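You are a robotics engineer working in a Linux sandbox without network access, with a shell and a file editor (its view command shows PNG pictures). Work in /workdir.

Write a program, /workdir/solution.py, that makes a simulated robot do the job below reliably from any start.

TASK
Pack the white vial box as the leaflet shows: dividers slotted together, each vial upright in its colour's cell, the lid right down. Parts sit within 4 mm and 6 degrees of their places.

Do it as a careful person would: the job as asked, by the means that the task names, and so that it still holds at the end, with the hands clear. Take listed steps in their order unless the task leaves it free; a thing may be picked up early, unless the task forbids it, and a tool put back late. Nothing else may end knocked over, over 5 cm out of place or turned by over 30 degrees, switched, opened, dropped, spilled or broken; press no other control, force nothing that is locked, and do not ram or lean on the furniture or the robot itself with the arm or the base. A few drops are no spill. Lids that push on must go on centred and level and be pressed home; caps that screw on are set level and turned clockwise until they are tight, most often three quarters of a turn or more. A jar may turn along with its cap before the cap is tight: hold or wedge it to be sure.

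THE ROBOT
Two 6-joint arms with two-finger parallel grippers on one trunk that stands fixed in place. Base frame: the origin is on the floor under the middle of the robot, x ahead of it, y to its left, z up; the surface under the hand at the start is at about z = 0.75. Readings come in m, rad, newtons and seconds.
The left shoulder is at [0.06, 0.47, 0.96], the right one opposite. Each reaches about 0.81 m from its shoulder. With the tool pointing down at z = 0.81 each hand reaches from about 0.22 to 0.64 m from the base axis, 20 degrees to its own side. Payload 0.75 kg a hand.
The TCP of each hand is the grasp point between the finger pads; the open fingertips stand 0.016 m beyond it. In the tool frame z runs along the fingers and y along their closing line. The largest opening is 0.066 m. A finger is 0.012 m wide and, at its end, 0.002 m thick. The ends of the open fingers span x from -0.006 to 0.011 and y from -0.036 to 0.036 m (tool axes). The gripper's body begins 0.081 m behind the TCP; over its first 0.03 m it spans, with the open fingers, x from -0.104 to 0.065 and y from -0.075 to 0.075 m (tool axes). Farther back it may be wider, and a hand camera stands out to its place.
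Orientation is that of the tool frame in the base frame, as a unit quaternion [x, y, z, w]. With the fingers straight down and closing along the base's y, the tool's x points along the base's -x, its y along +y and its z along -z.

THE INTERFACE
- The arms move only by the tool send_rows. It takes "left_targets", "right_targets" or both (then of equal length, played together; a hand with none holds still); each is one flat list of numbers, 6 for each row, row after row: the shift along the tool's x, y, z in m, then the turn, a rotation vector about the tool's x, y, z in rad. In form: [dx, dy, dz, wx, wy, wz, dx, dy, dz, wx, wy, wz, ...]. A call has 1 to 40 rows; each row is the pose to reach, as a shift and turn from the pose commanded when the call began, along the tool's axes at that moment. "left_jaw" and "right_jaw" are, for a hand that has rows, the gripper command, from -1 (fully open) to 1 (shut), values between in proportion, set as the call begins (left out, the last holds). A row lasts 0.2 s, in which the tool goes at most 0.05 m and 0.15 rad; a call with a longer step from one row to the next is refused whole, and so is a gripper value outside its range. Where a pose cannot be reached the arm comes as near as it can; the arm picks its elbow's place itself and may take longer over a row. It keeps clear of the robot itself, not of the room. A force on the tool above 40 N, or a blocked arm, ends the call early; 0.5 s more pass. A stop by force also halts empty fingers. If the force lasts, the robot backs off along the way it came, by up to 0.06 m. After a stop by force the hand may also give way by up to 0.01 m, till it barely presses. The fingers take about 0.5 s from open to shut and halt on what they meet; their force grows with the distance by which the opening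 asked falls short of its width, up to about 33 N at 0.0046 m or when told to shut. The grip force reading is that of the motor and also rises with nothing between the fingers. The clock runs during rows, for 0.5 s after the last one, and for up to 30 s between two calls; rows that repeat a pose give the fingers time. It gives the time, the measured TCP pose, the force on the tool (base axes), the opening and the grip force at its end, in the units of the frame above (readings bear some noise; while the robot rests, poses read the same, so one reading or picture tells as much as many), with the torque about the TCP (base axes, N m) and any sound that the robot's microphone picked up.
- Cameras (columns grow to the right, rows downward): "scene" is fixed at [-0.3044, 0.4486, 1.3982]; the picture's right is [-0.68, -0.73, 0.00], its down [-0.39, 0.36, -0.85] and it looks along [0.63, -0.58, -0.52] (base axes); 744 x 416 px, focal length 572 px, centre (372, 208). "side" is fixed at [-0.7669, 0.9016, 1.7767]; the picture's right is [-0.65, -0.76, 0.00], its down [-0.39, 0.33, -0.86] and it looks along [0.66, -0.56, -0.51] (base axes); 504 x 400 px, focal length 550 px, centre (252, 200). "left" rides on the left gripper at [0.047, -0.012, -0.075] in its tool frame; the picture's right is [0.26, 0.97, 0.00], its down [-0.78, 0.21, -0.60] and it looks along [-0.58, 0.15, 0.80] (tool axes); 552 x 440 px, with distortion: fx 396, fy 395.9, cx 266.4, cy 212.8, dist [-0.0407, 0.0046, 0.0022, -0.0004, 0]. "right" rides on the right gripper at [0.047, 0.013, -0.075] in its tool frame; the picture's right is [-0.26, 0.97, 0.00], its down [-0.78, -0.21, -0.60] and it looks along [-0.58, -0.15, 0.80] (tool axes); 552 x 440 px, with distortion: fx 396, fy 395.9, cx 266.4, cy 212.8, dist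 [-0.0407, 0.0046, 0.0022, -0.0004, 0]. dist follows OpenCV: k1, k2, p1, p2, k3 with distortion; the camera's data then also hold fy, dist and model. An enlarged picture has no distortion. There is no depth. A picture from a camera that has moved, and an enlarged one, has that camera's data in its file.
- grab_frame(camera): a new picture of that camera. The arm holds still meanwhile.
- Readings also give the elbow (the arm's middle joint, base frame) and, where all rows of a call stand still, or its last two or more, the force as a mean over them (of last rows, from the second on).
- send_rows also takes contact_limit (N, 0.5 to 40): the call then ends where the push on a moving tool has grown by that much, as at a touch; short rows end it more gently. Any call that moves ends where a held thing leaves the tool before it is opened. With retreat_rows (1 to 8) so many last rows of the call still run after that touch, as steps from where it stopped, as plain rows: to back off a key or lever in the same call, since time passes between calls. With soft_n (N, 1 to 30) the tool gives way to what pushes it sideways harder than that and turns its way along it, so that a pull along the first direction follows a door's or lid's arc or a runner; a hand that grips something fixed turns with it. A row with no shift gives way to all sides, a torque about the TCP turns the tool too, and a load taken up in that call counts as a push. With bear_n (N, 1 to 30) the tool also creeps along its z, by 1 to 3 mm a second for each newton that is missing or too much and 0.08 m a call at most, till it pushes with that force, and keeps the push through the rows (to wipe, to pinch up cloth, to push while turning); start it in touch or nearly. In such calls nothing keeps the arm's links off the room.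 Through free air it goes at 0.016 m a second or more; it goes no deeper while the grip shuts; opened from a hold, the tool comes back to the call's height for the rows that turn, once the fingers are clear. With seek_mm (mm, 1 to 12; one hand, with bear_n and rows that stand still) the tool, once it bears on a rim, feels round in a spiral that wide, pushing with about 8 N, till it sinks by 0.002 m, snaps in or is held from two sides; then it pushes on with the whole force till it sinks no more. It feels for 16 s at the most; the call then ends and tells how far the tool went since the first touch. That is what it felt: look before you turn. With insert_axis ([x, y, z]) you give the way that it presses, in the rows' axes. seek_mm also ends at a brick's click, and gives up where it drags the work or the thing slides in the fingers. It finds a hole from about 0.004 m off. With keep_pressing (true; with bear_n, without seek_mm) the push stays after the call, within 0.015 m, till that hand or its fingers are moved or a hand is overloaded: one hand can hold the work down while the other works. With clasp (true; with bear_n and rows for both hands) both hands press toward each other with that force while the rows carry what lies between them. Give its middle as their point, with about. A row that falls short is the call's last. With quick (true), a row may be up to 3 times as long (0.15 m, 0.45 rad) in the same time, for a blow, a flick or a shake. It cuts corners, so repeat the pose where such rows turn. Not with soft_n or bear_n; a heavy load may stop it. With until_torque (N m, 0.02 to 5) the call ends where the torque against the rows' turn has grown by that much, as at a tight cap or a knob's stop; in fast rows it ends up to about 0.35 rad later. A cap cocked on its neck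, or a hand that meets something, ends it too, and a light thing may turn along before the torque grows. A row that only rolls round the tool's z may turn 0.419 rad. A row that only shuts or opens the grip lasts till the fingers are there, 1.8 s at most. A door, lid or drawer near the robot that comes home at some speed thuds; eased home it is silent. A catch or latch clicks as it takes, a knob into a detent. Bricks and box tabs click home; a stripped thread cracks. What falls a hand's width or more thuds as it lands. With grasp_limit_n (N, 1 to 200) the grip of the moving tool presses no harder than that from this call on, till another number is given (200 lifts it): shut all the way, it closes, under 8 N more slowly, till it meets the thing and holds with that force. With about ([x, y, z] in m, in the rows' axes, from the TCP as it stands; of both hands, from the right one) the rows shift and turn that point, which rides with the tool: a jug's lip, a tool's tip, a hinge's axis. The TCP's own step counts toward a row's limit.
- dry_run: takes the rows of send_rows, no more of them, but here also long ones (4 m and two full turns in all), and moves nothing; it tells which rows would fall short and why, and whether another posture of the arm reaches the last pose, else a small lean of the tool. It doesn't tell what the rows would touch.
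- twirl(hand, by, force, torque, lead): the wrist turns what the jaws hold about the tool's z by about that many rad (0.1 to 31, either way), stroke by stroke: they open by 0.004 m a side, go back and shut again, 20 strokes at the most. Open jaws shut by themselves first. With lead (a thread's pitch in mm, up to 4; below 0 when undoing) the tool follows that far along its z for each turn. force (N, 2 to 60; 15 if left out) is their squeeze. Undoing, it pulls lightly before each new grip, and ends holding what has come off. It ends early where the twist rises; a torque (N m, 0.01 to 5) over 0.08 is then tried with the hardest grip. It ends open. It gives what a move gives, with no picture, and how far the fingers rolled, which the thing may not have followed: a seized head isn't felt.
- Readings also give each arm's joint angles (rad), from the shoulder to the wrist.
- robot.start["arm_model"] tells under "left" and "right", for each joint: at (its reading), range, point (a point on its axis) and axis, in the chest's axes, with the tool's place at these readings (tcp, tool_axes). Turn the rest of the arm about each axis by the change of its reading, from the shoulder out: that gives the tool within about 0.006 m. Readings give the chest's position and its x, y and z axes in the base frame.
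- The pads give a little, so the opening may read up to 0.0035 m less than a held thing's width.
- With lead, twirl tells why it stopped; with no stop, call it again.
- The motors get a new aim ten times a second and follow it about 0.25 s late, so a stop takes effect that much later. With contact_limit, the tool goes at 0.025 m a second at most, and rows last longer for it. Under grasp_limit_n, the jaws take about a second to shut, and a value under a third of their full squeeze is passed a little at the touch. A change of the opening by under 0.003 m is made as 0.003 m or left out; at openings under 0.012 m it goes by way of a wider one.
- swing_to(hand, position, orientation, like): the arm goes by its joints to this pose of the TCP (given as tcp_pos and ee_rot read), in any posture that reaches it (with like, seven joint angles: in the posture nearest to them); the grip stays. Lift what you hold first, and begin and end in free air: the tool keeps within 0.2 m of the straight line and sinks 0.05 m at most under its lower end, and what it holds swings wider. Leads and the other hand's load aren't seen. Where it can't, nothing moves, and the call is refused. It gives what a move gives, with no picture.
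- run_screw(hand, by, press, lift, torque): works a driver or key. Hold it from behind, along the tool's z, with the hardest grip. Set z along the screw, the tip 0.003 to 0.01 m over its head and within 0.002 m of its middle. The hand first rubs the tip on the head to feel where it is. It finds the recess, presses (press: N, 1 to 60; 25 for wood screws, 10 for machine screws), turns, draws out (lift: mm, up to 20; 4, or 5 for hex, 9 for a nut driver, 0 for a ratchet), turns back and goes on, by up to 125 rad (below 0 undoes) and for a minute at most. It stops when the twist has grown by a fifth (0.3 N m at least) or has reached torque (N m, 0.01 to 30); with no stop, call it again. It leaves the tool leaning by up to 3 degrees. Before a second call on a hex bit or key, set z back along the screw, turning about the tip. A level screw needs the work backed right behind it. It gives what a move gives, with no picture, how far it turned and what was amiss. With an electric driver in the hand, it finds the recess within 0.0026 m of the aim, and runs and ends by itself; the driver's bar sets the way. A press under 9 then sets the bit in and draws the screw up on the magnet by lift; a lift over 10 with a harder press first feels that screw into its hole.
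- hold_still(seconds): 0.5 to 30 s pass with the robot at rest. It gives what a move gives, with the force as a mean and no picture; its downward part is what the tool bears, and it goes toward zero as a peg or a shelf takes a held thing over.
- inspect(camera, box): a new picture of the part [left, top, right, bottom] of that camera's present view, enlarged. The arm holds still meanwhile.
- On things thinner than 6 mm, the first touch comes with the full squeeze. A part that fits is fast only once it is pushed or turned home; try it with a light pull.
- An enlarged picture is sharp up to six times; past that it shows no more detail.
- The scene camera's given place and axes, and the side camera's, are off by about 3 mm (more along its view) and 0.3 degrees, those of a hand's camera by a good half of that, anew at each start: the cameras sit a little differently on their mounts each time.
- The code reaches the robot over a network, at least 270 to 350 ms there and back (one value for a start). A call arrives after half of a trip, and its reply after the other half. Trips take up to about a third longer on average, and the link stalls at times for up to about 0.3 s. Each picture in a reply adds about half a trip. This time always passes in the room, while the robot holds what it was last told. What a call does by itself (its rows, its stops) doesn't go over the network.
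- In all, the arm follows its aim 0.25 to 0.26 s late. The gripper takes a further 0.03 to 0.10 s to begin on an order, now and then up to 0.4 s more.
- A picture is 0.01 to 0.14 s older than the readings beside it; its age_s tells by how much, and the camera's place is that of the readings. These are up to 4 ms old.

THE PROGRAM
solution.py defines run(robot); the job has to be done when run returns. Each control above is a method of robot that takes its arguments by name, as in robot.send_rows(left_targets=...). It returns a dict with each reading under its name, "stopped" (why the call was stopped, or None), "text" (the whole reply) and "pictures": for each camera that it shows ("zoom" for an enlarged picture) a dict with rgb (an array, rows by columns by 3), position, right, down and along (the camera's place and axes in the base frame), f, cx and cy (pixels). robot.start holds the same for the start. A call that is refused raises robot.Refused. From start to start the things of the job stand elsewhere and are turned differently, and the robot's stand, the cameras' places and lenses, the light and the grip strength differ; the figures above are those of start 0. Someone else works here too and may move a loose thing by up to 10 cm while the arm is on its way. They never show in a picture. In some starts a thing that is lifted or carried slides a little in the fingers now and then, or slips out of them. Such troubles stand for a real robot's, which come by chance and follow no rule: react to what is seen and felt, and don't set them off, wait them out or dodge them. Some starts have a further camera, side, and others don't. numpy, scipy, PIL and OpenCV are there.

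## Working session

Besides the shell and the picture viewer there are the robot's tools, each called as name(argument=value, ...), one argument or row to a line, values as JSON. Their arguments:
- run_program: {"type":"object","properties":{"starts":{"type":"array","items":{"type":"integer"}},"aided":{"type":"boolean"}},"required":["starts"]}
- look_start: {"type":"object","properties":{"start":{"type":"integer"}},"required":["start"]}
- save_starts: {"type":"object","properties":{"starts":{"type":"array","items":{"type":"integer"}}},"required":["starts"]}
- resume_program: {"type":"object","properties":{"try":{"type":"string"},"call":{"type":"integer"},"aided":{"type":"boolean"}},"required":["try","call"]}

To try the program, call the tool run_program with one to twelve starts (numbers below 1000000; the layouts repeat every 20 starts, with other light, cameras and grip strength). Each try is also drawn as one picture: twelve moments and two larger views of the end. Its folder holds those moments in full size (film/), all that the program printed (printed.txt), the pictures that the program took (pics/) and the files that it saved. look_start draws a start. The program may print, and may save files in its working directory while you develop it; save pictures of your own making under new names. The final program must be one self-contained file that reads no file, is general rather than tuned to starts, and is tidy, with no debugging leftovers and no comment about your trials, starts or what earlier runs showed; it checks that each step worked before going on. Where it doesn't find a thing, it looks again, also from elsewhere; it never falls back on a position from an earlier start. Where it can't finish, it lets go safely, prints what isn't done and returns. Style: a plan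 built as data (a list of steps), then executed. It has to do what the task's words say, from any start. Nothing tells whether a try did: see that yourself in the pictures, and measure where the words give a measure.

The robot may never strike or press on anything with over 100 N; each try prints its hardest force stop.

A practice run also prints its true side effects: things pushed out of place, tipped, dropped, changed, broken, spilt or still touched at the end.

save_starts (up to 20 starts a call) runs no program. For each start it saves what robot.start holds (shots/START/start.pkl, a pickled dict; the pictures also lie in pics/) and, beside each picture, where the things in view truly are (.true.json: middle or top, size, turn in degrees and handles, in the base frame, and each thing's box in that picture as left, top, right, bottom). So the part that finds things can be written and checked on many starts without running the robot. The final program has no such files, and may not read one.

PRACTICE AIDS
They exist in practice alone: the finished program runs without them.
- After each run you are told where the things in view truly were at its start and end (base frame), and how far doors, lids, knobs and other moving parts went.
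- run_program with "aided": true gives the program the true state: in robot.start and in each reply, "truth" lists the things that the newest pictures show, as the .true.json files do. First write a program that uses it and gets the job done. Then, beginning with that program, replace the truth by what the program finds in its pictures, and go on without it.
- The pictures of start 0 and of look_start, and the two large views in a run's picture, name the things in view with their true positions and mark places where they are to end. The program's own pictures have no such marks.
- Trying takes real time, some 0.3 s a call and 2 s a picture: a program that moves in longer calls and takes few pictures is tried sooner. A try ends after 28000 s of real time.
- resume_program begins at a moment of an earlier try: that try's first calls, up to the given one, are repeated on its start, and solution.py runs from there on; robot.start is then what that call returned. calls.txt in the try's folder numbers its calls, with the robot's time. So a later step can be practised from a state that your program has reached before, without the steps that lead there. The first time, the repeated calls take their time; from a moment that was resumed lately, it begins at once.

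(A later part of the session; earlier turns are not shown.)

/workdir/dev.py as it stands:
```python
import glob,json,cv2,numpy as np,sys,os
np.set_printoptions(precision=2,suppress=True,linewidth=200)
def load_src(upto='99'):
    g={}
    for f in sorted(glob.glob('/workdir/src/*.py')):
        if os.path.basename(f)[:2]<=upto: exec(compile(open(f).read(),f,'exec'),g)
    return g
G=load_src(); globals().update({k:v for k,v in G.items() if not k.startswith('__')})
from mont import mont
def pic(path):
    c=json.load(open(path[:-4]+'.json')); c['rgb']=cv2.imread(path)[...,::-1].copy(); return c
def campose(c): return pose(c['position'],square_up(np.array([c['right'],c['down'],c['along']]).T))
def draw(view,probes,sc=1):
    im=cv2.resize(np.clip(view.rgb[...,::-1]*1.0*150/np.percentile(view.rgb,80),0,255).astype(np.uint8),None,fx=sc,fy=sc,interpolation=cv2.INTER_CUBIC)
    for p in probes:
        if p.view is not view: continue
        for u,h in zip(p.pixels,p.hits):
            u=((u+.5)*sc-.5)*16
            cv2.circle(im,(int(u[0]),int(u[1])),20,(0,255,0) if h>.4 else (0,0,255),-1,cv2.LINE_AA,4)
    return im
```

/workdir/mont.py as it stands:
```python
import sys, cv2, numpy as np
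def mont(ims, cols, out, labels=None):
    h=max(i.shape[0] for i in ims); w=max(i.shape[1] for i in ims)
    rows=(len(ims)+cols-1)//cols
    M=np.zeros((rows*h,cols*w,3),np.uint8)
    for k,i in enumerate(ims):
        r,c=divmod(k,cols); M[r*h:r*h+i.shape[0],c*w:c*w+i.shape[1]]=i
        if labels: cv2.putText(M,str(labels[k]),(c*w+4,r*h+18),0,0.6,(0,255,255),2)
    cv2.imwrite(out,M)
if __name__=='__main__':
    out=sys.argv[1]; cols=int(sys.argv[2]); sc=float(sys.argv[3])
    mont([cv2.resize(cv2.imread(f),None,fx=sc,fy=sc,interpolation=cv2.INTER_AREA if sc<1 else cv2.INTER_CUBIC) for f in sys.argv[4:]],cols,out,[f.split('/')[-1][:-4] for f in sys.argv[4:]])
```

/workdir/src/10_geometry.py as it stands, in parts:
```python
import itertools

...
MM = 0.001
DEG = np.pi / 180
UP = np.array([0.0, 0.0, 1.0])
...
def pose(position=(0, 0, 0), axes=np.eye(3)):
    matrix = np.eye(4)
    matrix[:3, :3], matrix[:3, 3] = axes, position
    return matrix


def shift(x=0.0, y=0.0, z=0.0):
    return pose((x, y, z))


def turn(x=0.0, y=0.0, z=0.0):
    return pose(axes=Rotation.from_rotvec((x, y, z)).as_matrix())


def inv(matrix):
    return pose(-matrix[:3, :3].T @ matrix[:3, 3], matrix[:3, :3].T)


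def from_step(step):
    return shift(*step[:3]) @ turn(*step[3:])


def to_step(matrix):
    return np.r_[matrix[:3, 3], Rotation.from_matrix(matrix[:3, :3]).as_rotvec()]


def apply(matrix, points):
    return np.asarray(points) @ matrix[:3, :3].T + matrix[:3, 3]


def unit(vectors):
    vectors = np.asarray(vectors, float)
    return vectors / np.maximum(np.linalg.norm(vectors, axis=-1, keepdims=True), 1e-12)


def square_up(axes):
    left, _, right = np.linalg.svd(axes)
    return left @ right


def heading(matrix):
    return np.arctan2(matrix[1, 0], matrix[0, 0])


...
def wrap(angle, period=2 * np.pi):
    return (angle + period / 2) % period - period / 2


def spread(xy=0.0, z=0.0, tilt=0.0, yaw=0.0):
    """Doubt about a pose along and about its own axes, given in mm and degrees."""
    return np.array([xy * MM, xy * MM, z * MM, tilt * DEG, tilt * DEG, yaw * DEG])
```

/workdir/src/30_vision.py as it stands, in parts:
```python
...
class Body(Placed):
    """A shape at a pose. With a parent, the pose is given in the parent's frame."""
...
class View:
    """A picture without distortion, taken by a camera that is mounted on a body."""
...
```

View /workdir/v/a.png

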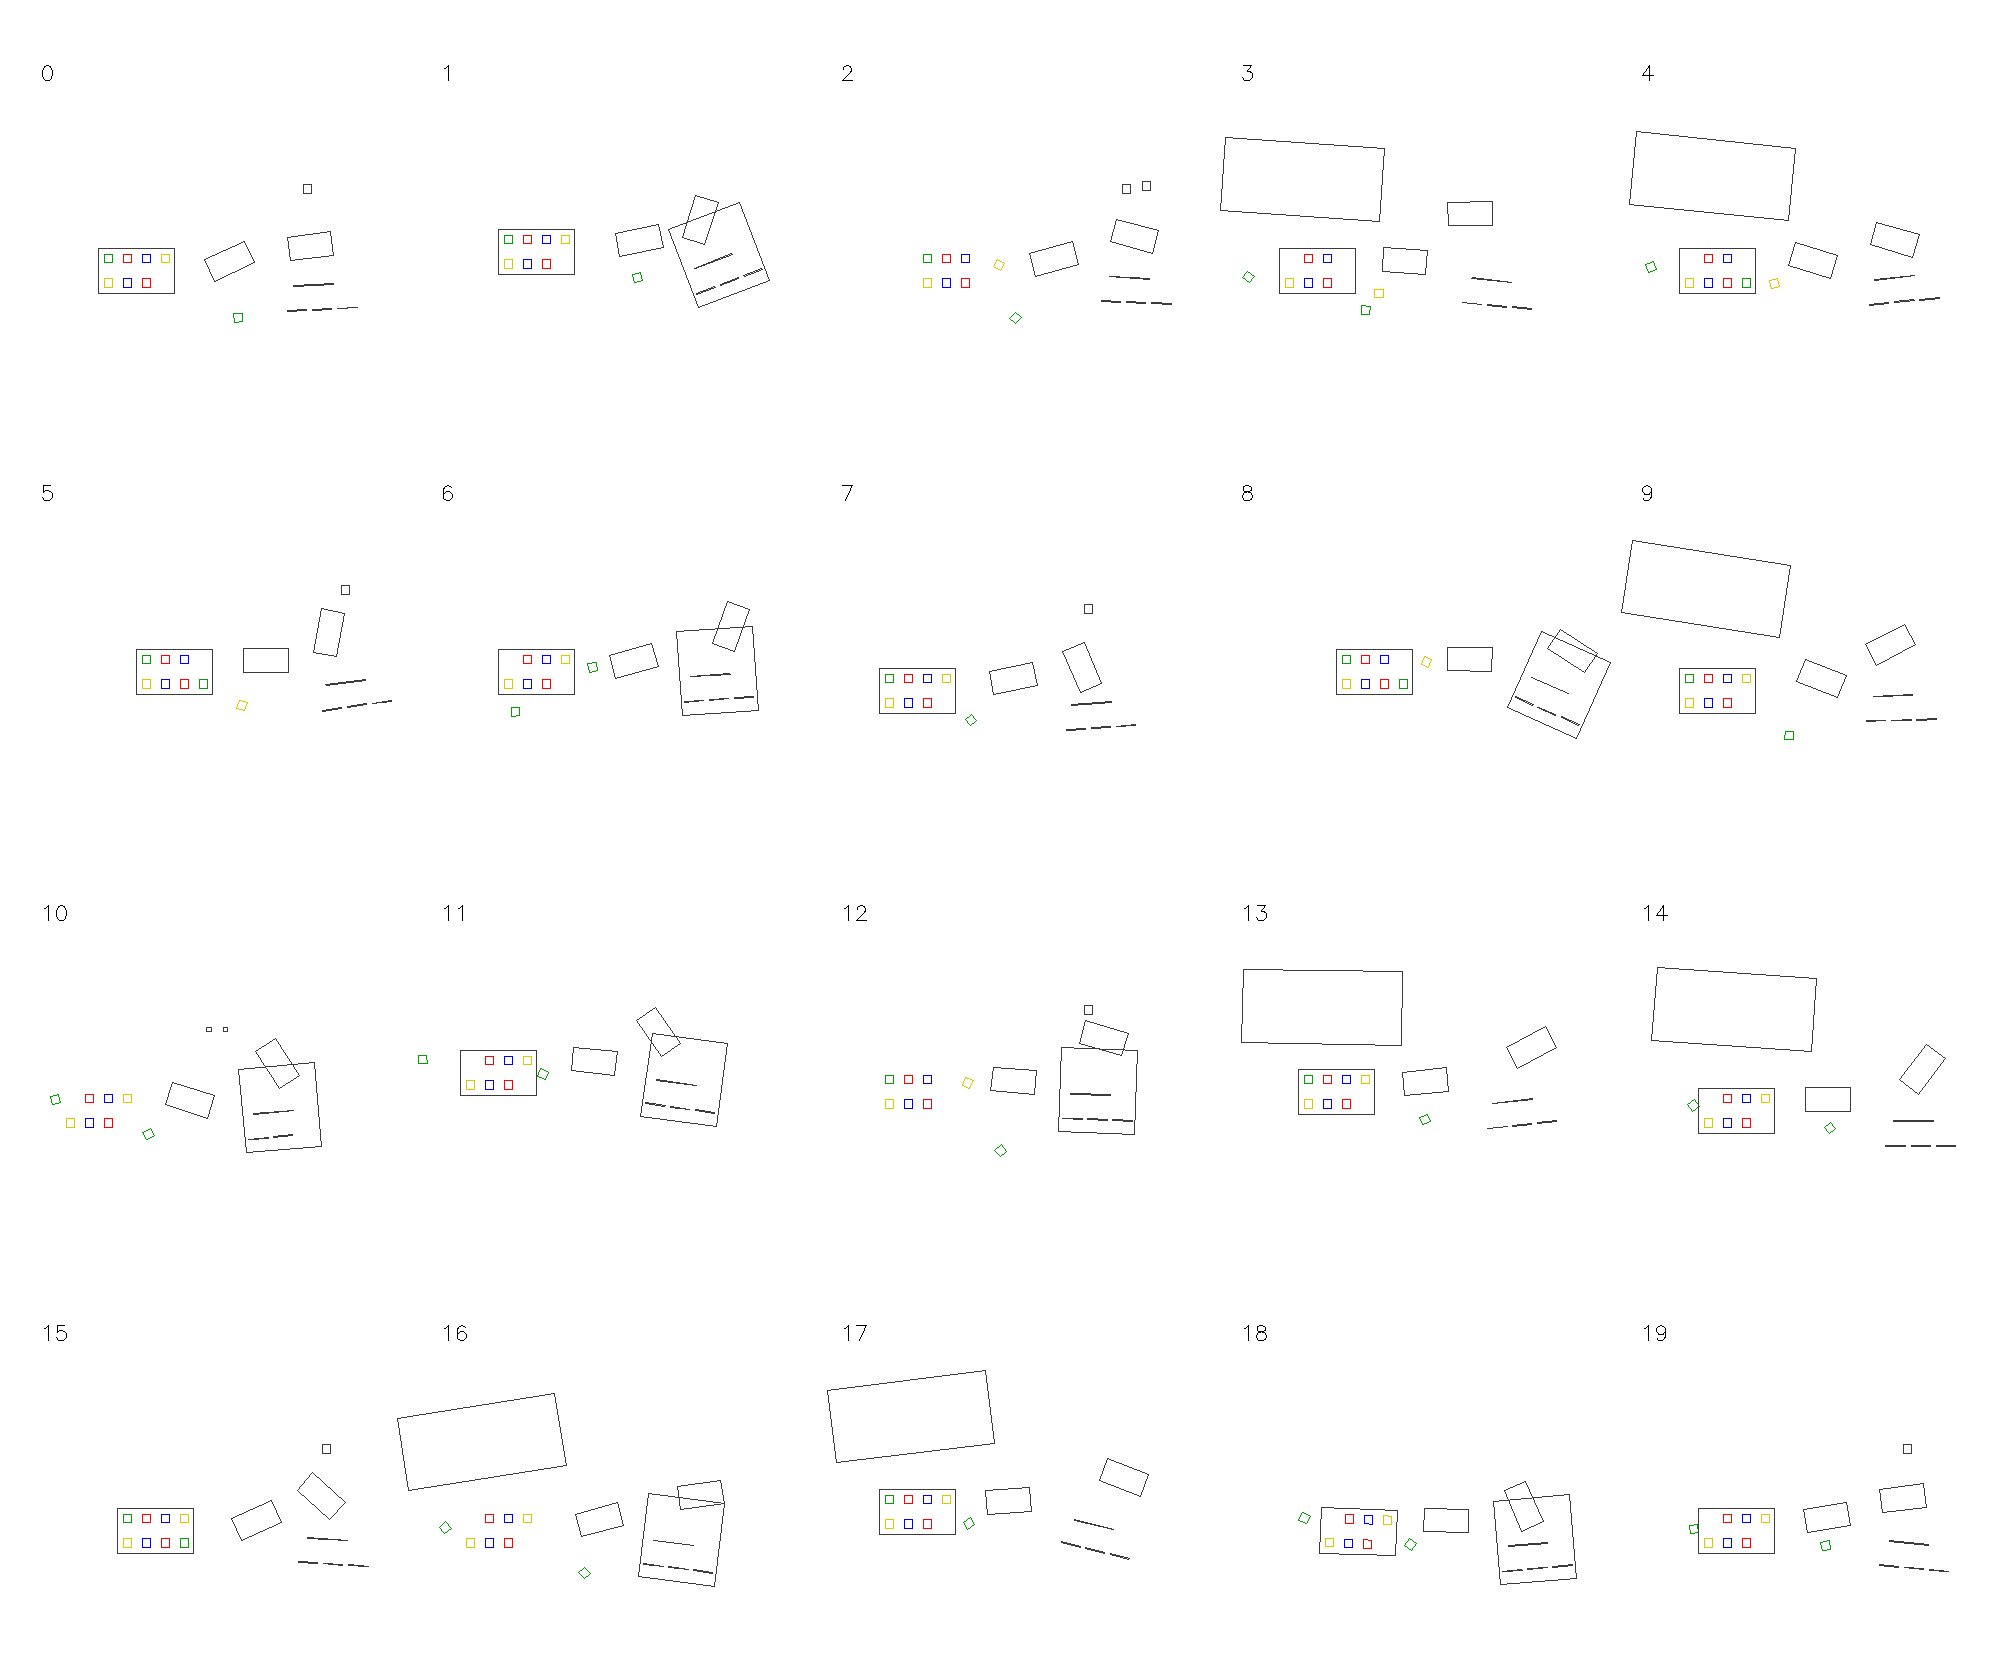

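```bash
cd /workdir && cat > src/40_arm.py <<'E'


# ---------------------------------------------------------------- the arms

class Trouble(Exception):
    """A step did not go as it should."""


def about(axis, angle):
    cross = np.array([[0, -axis[2], axis[1]], [axis[2], 0, -axis[0]], [-axis[1], axis[0], 0]])
    return np.eye(3) + np.sin(angle) * cross + (1 - np.cos(angle)) * cross @ cross


def camera_pose(picture):
    return pose(picture["position"], square_up(np.array([picture[k] for k in ("right", "down", "along")]).T))


class Arm:
    """One arm. Poses are true ones; what is read and what is commanded stay inside this class."""

    MOTORS = [0, 1, 3, 4, 5, 6]
    SAG = np.array([0, 0.043, 0.033, 0, 0, 0])                     # rad for each m of lever
    FRICTION = np.array([0.005, 0.012, 0.0065, 0.002, 0.002, 0.004])  # rad that a joint trails its aim
    STRAIGHT, OPEN = 0.195, 0.066

    def __init__(self, robot, side):
        self.robot, self.side = robot, side
        model, chest = robot.start["arm_model"][side], np.array(robot.start["chest position"])
        self.rest, points, axes, self.limits = (np.array(model[key], float)[self.MOTORS]
                                                for key in ("at", "point", "axis", "range"))
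        self.points, self.axes = points + chest, unit(axes)
        self.tool = pose(model["tcp"] + chest, square_up(np.array(model["tool_axes"]).T))
        self.shoulder = self.points[1]
        self.offset, self.joints = np.zeros(6), self.rest
        self.hand = Body(None, np.eye(4), seen=False)
        self.take(robot.start)
        self.aim = self.read.copy()
        self.picture = robot.start["pictures"][side]
        self.given_mount = inv(self.read) @ camera_pose(self.picture)
        self.mount = self.given_mount.copy()

    # kinematics

    def forward(self, joints):
        """The tool's pose at these joint angles, and how it moves with each of them."""
        axes, origin, lines, pivots = np.eye(3), np.zeros(3), [], []
        for axis, point, angle in zip(self.axes, self.points, joints - self.rest):
            lines.append(axes @ axis)
            pivots.append(axes @ point + origin)
            axes = axes @ about(axis, angle)
            origin = pivots[-1] - axes @ point
        tool = pose(origin, axes) @ self.tool
        return tool, np.c_[np.cross(lines, tool[:3, 3] - pivots), lines].T

    def refine(self, goal, joints):
        for _ in range(25):
            tool, jacobian = self.forward(joints)
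            miss = np.r_[goal[:3, 3] - tool[:3, 3], tool[:3, :3] @ to_step(inv(tool) @ goal)[3:]]
            if np.abs(miss).max() < 1e-6:
                return joints
            step = np.linalg.solve(jacobian.T @ jacobian + 1e-8 * np.eye(6), jacobian.T @ miss)
            joints = joints + step * min(1, 0.4 / np.abs(step).max())
        return None

    def solve(self, goal, bend=0.3):
        """Joint angles for a pose, with the elbow up and bent by that much at least, or None."""
        wrist, home = goal[:3, 3] - 0.2 * goal[:3, 2] - self.shoulder, self.points[4] - self.shoulder
        if np.linalg.norm(wrist) > 0.606:
            return None
        seed = np.array([self.rest[0], 0.3, 1.4, 0, 1.4, 0])
        seed[0] += self.axes[0, 2] * wrap(np.arctan2(wrist[1], wrist[0]) - np.arctan2(home[1], home[0]))
        seed[5] = heading(inv(self.forward(seed)[0]) @ goal)
        joints = self.refine(goal, seed)
        if joints is None:
            return None
        joints[5] = wrap(joints[5])
        inside = (joints > self.limits[:, 0] + 0.15).all() and (joints < self.limits[:, 1] - 0.15).all()
        return joints if inside and joints[2] > self.STRAIGHT + bend and joints[4] > 0.3 else None

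    def command(self, joints, way):
        """The pose to ask for so that the joints, coming that way, get to these angles."""
        sag = -self.SAG * self.forward(joints)[1][2]
        return self.forward(joints - self.offset - sag + self.FRICTION * way)[0]

    # readings

    def take(self, reply):
        side = self.side
        self.gap, self.force = reply[side + "_finger_gap"], np.array(reply[side + "_ft_force"])
        self.hand.shape = hand_shape(round(self.gap, 4))
        self.locate(pose(reply[side + "_tcp_pos"], Rotation.from_quat(reply[side + "_ee_rot"]).as_matrix()),
                    np.array(reply[side + "_joint angles"])[self.MOTORS])

    def locate(self, read, near):
        joints = self.refine(read, near)
        self.read, self.joints = read, near if joints is None else joints
        self.hand.place = self.forward(self.joints + self.offset)[0]

    @property
    def place(self):
        return self.hand.place

    def look(self, points=None, margin=12):
        """A picture from the hand's camera, enlarged to the given points."""
        height, width = self.picture["rgb"].shape[:2]
        box = np.array([0, 0, width, height])
        if points is not None:
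            local = apply(inv(self.place @ self.mount), points)
            pixels = self.picture["f"] * local[:, :2] / np.maximum(local[:, 2:], 0.02)
            pixels = np.clip(pixels + (self.picture["cx"], self.picture["cy"]), 0, box[2:])
            middle = (pixels.min(0) + pixels.max(0)) / 2
            half = box[2:] / 2 * np.clip(((np.ptp(pixels, axis=0) + 2 * margin) / box[2:]).max(), 1 / 5, 1)
            middle = np.clip(middle, half, box[2:] - half)
            box = np.r_[middle - half, middle + half]
        picture = self.robot.inspect(camera=self.side, box=[round(float(x)) for x in box])["pictures"]["zoom"]
        self.locate(camera_pose(picture) @ inv(self.given_mount), self.joints)
        view = View(picture, Body(self.hand.shape, self.place, seen=False), self.mount)
        view.arm, view.joints = self, self.joints
        return view

    # moves

    def send(self, aims, gap=None, **options):
        """Plays commanded poses, one for each row."""
        if gap is not None:
            options[self.side + "_jaw"] = float(np.clip(1 - 2 * gap / self.OPEN, -1, 1))
        for first in range(0, len(aims), 22):
            rows = [to_step(inv(self.aim) @ aim) for aim in aims[first:first + 22]]
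            reply = self.robot.send_rows(**{self.side + "_targets": np.ravel(rows).tolist()}, **options)
            self.aim = aims[first:first + 22][-1]
            self.take(reply)
            if reply["stopped"]:
                self.recover()
                raise Trouble(f"the {self.side} arm was stopped: {reply['stopped']}")

    def swing(self, joints):
        """Goes by the joints through free air, which also makes the commanded pose known again."""
        self.aim = self.command(joints, 0)
        self.take(self.robot.swing_to(hand=self.side, position=self.aim[:3, 3].tolist(), like=np.insert(
            joints, 2, 0).tolist(), orientation=Rotation.from_matrix(self.aim[:3, :3]).as_quat().tolist()))

    def recover(self):
        self.aim = self.command(self.joints + self.offset, 0)

    def move(self, *goals, pace=0.035, gap=None, lead=None):
        """Straight lines through the goals, with each joint's aim led by what its friction takes."""
        start, joints, aims = self.place, self.joints + self.offset, []
        stuck, way = joints, np.zeros(6)
        for goal in goals:
            end = self.solve(goal, 0.15)
            if end is None:
                raise Trouble(f"the {self.side} arm does not reach {goal[:3, 3].round(3)}")
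            turning = max(np.abs(end - joints).max(), np.linalg.norm(to_step(inv(start) @ goal)[3:]))
            count = int(np.ceil(max(np.linalg.norm((goal - start)[:3, 3]) / pace, turning / min(0.1, 3 * pace), 1)))
            for part in np.arange(1, count + 1) / count:
                between = joints + (end - joints) * part
                exact = self.refine(pose(start[:3, 3] + (goal - start)[:3, 3] * part,
                                         self.forward(between)[0][:3, :3]), between)
                between = between if exact is None else exact
                moves = np.abs(between - stuck) > 0.001
                way, stuck = np.where(moves, np.sign(between - stuck), way), np.where(moves, between, stuck)
                aims.append(self.command(between, way))
            start, joints = goal, end
        self.send(self.spaced(aims), gap)

    def spaced(self, aims):
        """The same poses, with rows put in where a step is too long."""
        rows = [self.aim]
        for aim in aims:
            last, step = rows[-1], to_step(inv(rows[-1]) @ aim)
            count = int(max(np.linalg.norm(step[:3]) / 0.047, np.linalg.norm(step[3:]) / 0.135)) + 1
            rows += [last @ from_step(step * k / count) for k in range(1, count + 1)]
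        return rows[1:]

    def glide(self, way, pace=0.003):
        """Shifts the aim and leaves its orientation alone, which keeps the wrist from wandering."""
        count = int(np.linalg.norm(way) / pace) + 1
        self.send([shift(*(np.asarray(way) * k / count)) @ self.aim for k in range(1, count + 1)])

    def slant(self, goal):
        """A steep way down to a pose on which the waist, shoulder and elbow all keep turning."""
        out = unit((goal[:3, 3] - self.shoulder) * (1, 1, 0))
        return -UP - 0.3 * out + 0.3 * np.cross(UP, out)

    def settle(self, goal, point=(0, 0, 0), within=0.4 * MM, over=()):
        """Comes down on a pose so that friction is taken up and a point of the tool is right over its place."""
        slant, trim = self.slant(goal), np.eye(4)
        for _ in range(3):
            self.move(*over, shift(*(-22 * MM * slant)) @ goal @ trim, shift(*(-9 * MM * slant)) @ goal @ trim,
                      pace=0.012 if not over else 0.03)
            over = ()
            for back in (5 * MM, 2 * MM, 0):
                self.glide(apply(goal, point) - back * slant - apply(self.place, point))
            miss = apply(goal, point) - apply(self.place, point)
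            askew = to_step(inv(self.place) @ goal)[3:]
            if np.hypot(*miss[:2]) < within and np.linalg.norm(askew) < 25 * within:
                break
            trim = trim @ turn(*(askew * 0.7))
        return miss

    def grip(self, gap, force=200):
        """Opens or shuts the fingers where the hand stands."""
        self.send([self.aim] * 2, gap, grasp_limit_n=force)
E
cat >> src/20_shapes.py <<'E'
hand_shape = functools.cache(Hand)
E
sed -i 's/^import itertools/import functools\nimport itertools/' src/10_geometry.py
cat > build.py <<'E'
import glob,sys
s=''.join(open(f).read() for f in sorted(glob.glob('/workdir/src/*.py')))
for extra in sys.argv[1:]: s+='\n\n'+open(extra).read()
open('/workdir/solution.py','w').write(s)
E
cat > x1.py <<'E'
import pickle
DOWN=pose(axes=np.diag([-1.,1,-1]))
def run(robot):
    np.set_printoptions(precision=2,suppress=True,linewidth=200)
    arms={s:Arm(robot,s) for s in('left','right')}
    pics=[]
    r=robot.inspect(camera='left',box=[0,0,552,440]); print(r.keys())
    def st(x,y,z,yaw,pitch): return shift(x,y,z)@turn(z=yaw*DEG)@turn(y=pitch*DEG)@DOWN
    L,R=arms['left'],arms['right']
    for a,ps in((L,[(.27,.30,1.13,0,12)]),(R,[(.27,-.36,1.13,0,12),(.33,-.33,1.13,0,-3),(.29,-.10,1.11,0,8),(.25,-.36,1.1,0,0)]),(L,[(.29,.0,1.11,0,8),(.33,.2,1.13,0,0)])):
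        for p in ps:
            g=st(*p); a.swing(a.solve(g)); print(p,to_step(inv(g)@a.place)/spread(1,1,1,1)); v=a.look()
    rng=np.random.default_rng(0); a=R
    for k in range(10):
        g=st(rng.uniform(.25,.42),rng.uniform(-.35,-.08),rng.uniform(.89,.92),rng.uniform(-100,100),0)
        if a.solve(g) is None: continue
        h=shift(z=.03)@g
        a.move(h); e0=to_step(inv(h)@a.place)/spread(1,1,1,1)
        t=robot.hold_still(seconds=1)['time_s']
        pt=(0,0,.06); m=a.settle(g,pt); t=robot.hold_still(seconds=.5)['time_s']-t
        o=[]
        for d in(3,3,10,30):
            a.glide((0,0,-d*MM)); o.append((apply(a.place,pt)-apply(g,pt))*1e3)
        p=apply(a.place,pt); a.move(shift(z=.02)@a.place,pace=.008); up=(apply(a.place,pt)-p)*1e3
        print('move',e0,'settle',round(t,1),m*1e3,'glide',*o,'up',up)
        a.move(shift(z=.04)@a.place)
E
python3 build.py x1.py; python3 - <<'E'
import pickle,time
from dev import *
class R: start=pickle.load(open('shots/1/start.pkl','rb'))
DOWN=pose(axes=np.diag([-1.,1,-1]))
for s,y in(('left',.1),('right',-.1)):
  a=Arm(R,s)
  for yaw in(0,90,-90,170): t=time.time(); print(s,yaw,a.solve(shift(.4,y,.9)@turn(z=yaw*DEG)@DOWN),time.time()-t)
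E
```

```text
left 0 [0.83 0.58 1.26 0.   1.3  0.83] 0.002639293670654297
left 90 [0.83 0.57 1.27 0.   1.3  2.4 ] 0.002340078353881836
left -90 [ 0.83  0.58  1.26 -0.    1.3  -0.74] 0.0021829605102539062
left 170 [ 0.83  0.58  1.26 -0.    1.3  -2.49] 0.0022711753845214844
right 0 [0.83 0.58 1.26 0.   1.3  0.83] 0.0016825199127197266
right 90 [ 0.83  0.58  1.26 -0.    1.3  -0.74] 0.0015361309051513672
right -90 [0.83 0.58 1.26 0.   1.3  2.4 ] 0.0016231536865234375
right 170 [ 0.83  0.58  1.26 -0.    1.3  -2.14] 0.0015604496002197266
```

run_program(
  starts=[11,19],
)

```text
start 11: the program crashed; ended at 12 s after 11 calls; force stops 0; side effects: none; picture: runs/012_start11/film.png
truly, at the start (base frame, m): white vial box middle [0.471, -0.011, 0.778], turned -96.0 degrees; long card divider middle [0.414, -0.227, 0.78], turned -98.0 degrees; short card divider middle [0.357, -0.172, 0.78], turned -98.0 degrees; short card divider middle [0.347, -0.237, 0.78], turned -98.0 degrees; short card divider middle [0.338, -0.302, 0.78], turned -98.0 degrees; white box lid middle [0.547, -0.18, 0.779], turned 35.0 degrees; red sealed vial middle [0.472, 0.265, 0.793], turned -90.0 degrees; red sealed vial middle [0.408, 0.215, 0.793], turned -90.0 degrees; yellow sealed vial middle [0.408, 0.315, 0.793], turned -90.0 degrees; yellow sealed vial middle [0.472, 0.165, 0.793], turned -90.0 degrees; green sealed vial middle [0.436, 0.124, 0.789], turned -113.0 degrees; green sealed vial middle [0.475, 0.44, 0.789], turned 3.0 degrees; blue sealed vial middle [0.472, 0.215, 0.793], turned -90.0 degrees; blue sealed vial middle [0.408, 0.265, 0.793], turned -90.0 degrees; divider holder middle [0.421, -0.248, 0.759], turned -98.0 degrees; vial stand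 middle [0.44, 0.24, 0.761], turned -90.0 degrees
truly, at the end (base frame, m): white vial box middle [0.471, -0.011, 0.778], turned -96.0 degrees; long card divider middle [0.414, -0.227, 0.78], turned -98.0 degrees; short card divider middle [0.357, -0.172, 0.78], turned -98.0 degrees; short card divider middle [0.347, -0.237, 0.78], turned -98.0 degrees; short card divider middle [0.338, -0.302, 0.78], turned -98.0 degrees; white box lid middle [0.547, -0.18, 0.779], turned 35.0 degrees; red sealed vial middle [0.472, 0.265, 0.793], turned -90.0 degrees; red sealed vial middle [0.408, 0.215, 0.793], turned -90.0 degrees; yellow sealed vial middle [0.408, 0.315, 0.793], turned -90.0 degrees; yellow sealed vial middle [0.472, 0.165, 0.793], turned -90.0 degrees; green sealed vial middle [0.436, 0.124, 0.789], turned -113.0 degrees; green sealed vial middle [0.475, 0.44, 0.789], turned 3.0 degrees; blue sealed vial middle [0.472, 0.215, 0.793], turned -90.0 degrees; blue sealed vial middle [0.408, 0.265, 0.793], turned -90.0 degrees; divider holder middle [0.421, -0.248, 0.759], turned -98.0 degrees; vial stand middle [0.44, 0.24, 0.761], turned -90.0 degrees
dict_keys(['stopped', 'text', '0.97 times; it has an f, cx and cy of its own', 'pictures'])
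(0.27, 0.3, 1.13, 0, 12) [-2.62 -2.4  -0.66 -0.09 -0.64 -0.24]
(0.27, -0.36, 1.13, 0, 12) [-2.01  1.8  -1.14  0.22 -0.52  0.14]
(0.33, -0.33, 1.13, 0, -3) [ 3.3  -2.4  -0.17 -0.35  0.48 -0.11]
(0.29, -0.1, 1.11, 0, 8) [ 0.86 -2.6  -2.5   0.02 -0.32 -0.34]
(0.25, -0.36, 1.1, 0, 0) [-0.5   2.2  -2.3  -0.11 -0.11 -0.  ]
Traceback (most recent call last):
  File "solution.py", line 668, in run
    g=st(*p); a.swing(a.solve(g)); print(p,to_step(inv(g)@a.place)/spread(1,1,1,1)); v=a.look()
              ~~~~~~~^^^^^^^^^^^^
  File "solution.py", line 589, in swing
    self.aim = self.command(joints, 0)
               ~~~~~~~~~~~~^^^^^^^^^^^
  File "solution.py", line 533, in command
    sag = -self.SAG * self.forward(joints)[1][2]
                      ~~~~~~~~~~~~^^^^^^^^
  File "solution.py", line 498, in forward
    for axis, point, angle in zip(self.axes, self.points, joints - self.rest):
                                                          ~~~~~~~^~~~~~~~~~~
TypeError: unsupported operand type(s) for -: 'NoneType' and 'float'

start 19: the program crashed; ended at 12 s after 11 calls; force stops 0; side effects: none; picture: runs/012_start19/film.png
truly, at the start (base frame, m): white vial box middle [0.375, -0.097, 0.778], turned -80.0 degrees; long card divider middle [0.308, -0.313, 0.78], turned -95.0 degrees; short card divider middle [0.247, -0.261, 0.78], turned -95.0 degrees; short card divider middle [0.241, -0.327, 0.78], turned -95.0 degrees; short card divider middle [0.235, -0.392, 0.78], turned -95.0 degrees; white box lid middle [0.426, -0.298, 0.78], turned 97.0 degrees; red sealed vial middle [0.372, 0.165, 0.793], turned -90.0 degrees; red sealed vial middle [0.308, 0.115, 0.793], turned -90.0 degrees; yellow sealed vial middle [0.308, 0.215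, 0.793], turned -90.0 degrees; yellow sealed vial middle [0.372, 0.065, 0.793], turned -90.0 degrees; green sealed vial middle [0.301, -0.094, 0.761], turned 98.0 degrees; green sealed vial middle [0.345, 0.252, 0.789], turned -84.0 degrees; blue sealed vial middle [0.372, 0.115, 0.793], turned -90.0 degrees; blue sealed vial middle [0.308, 0.165, 0.793], turned -90.0 degrees; vial stand middle [0.34, 0.14, 0.761], turned -90.0 degrees; headspace cap middle [0.555, -0.31, 0.821], turned -90.0 degrees
truly, at the end (base frame, m): white vial box middle [0.375, -0.097, 0.778], turned -80.0 degrees; long card divider middle [0.308, -0.313, 0.78], turned -95.0 degrees; short card divider middle [0.247, -0.261, 0.78], turned -95.0 degrees; short card divider middle [0.241, -0.327, 0.78], turned -95.0 degrees; short card divider middle [0.235, -0.392, 0.78], turned -95.0 degrees; white box lid middle [0.426, -0.298, 0.78], turned 97.0 degrees; red sealed vial middle [0.372, 0.165, 0.793], turned -90.0 degrees; red sealed vial middle [0.308, 0.115, 0.793], turned -90.0 degrees; yellow sealed vial middle [0.308, 0.215, 0.793], turned -90.0 degrees; yellow sealed vial middle [0.372, 0.065, 0.793], turned -90.0 degrees; green sealed vial middle [0.301, -0.094, 0.761], turned 98.0 degrees; green sealed vial middle [0.345, 0.252, 0.789], turned -84.0 degrees; blue sealed vial middle [0.372, 0.115, 0.793], turned -90.0 degrees; blue sealed vial middle [0.308, 0.165, 0.793], turned -90.0 degrees; divider holder middle [0.316, -0.334, 0.759], turned -95.0 degrees; vial stand middle [0.34, 0.14, 0.761], turned -90.0 degrees
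dict_keys(['stopped', 'text', '0.97 times; it has an f, cx and cy of its own', 'pictures'])
(0.27, 0.3, 1.13, 0, 12) [-1.47 -2.4  -0.31  0.09 -0.64  0.24]
(0.27, -0.36, 1.13, 0, 12) [-2.33  2.2  -0.6   0.1  -0.41  0.13]
(0.33, -0.33, 1.13, 0, -3) [ 2.66 -2.3  -0.84 -0.23  0.36  0.01]
(0.29, -0.1, 1.11, 0, 8) [ 0.86 -3.1  -3.21 -0.2  -0.55 -0.36]
(0.25, -0.36, 1.1, 0, 0) [-0.8   2.2  -2.1  -0.34 -0.    0.  ]
Traceback (most recent call last):
  File "solution.py", line 668, in run
    g=st(*p); a.swing(a.solve(g)); print(p,to_step(inv(g)@a.place)/spread(1,1,1,1)); v=a.look()
              ~~~~~~~^^^^^^^^^^^^
  File "solution.py", line 589, in swing
    self.aim = self.command(joints, 0)
               ~~~~~~~~~~~~^^^^^^^^^^^
  File "solution.py", line 533, in command
    sag = -self.SAG * self.forward(joints)[1][2]
                      ~~~~~~~~~~~~^^^^^^^^
  File "solution.py", line 498, in forward
    for axis, point, angle in zip(self.axes, self.points, joints - self.rest):
                                                          ~~~~~~~^~~~~~~~~~~
TypeError: unsupported operand type(s) for -: 'NoneType' and 'float'
```

```bash
cd /workdir; cat runs/012_start*/printed.txt;  python3 mont.py v/a.png 4 .8 runs/012_start11/pics/*zoom.png
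```

```text
dict_keys(['stopped', 'text', '0.97 times; it has an f, cx and cy of its own', 'pictures'])
(0.27, 0.3, 1.13, 0, 12) [-2.62 -2.4  -0.66 -0.09 -0.64 -0.24]
(0.27, -0.36, 1.13, 0, 12) [-2.01  1.8  -1.14  0.22 -0.52  0.14]
(0.33, -0.33, 1.13, 0, -3) [ 3.3  -2.4  -0.17 -0.35  0.48 -0.11]
(0.29, -0.1, 1.11, 0, 8) [ 0.86 -2.6  -2.5   0.02 -0.32 -0.34]
(0.25, -0.36, 1.1, 0, 0) [-0.5   2.2  -2.3  -0.11 -0.11 -0.  ]
Traceback (most recent call last):
  File "solution.py", line 668, in run
    g=st(*p); a.swing(a.solve(g)); print(p,to_step(inv(g)@a.place)/spread(1,1,1,1)); v=a.look()
              ~~~~~~~^^^^^^^^^^^^
  File "solution.py", line 589, in swing
    self.aim = self.command(joints, 0)
               ~~~~~~~~~~~~^^^^^^^^^^^
  File "solution.py", line 533, in command
    sag = -self.SAG * self.forward(joints)[1][2]
                      ~~~~~~~~~~~~^^^^^^^^
  File "solution.py", line 498, in forward
    for axis, point, angle in zip(self.axes, self.points, joints - self.rest):
                                                          ~~~~~~~^~~~~~~~~~~
TypeError: unsupported operand type(s) for -: 'NoneType' and 'float'
dict_keys(['stopped', 'text', '0.97 times; it has an f, cx and cy of its own', 'pictures'])
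(0.27, 0.3, 1.13, 0, 12) [-1.47 -2.4  -0.31  0.09 -0.64  0.24]
(0.27, -0.36, 1.13, 0, 12) [-2.33  2.2  -0.6   0.1  -0.41  0.13]
(0.33, -0.33, 1.13, 0, -3) [ 2.66 -2.3  -0.84 -0.23  0.36  0.01]
(0.29, -0.1, 1.11, 0, 8) [ 0.86 -3.1  -3.21 -0.2  -0.55 -0.36]
(0.25, -0.36, 1.1, 0, 0) [-0.8   2.2  -2.1  -0.34 -0.    0.  ]
Traceback (most recent call last):
  File "solution.py", line 668, in run
    g=st(*p); a.swing(a.solve(g)); print(p,to_step(inv(g)@a.place)/spread(1,1,1,1)); v=a.look()
              ~~~~~~~^^^^^^^^^^^^
  File "solution.py", line 589, in swing
    self.aim = self.command(joints, 0)
               ~~~~~~~~~~~~^^^^^^^^^^^
  File "solution.py", line 533, in command
    sag = -self.SAG * self.forward(joints)[1][2]
                      ~~~~~~~~~~~~^^^^^^^^
  File "solution.py", line 498, in forward
    for axis, point, angle in zip(self.axes, self.points, joints - self.rest):
                                                          ~~~~~~~^~~~~~~~~~~
TypeError: unsupported operand type(s) for -: 'NoneType' and 'float'
```

```bash
cd /workdir && ls
```

```text
base.py
boxposes.pkl
build.py
cal1.pkl
cal1.py
cal2.py
cal3.py
dev.py
geo2.py
geo3.py
geo_box.py
geofit.py
kin.py
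lay.py
mont.py
pics
runs
shots
solution.py
src
start0
t.py
v
x1.py
```

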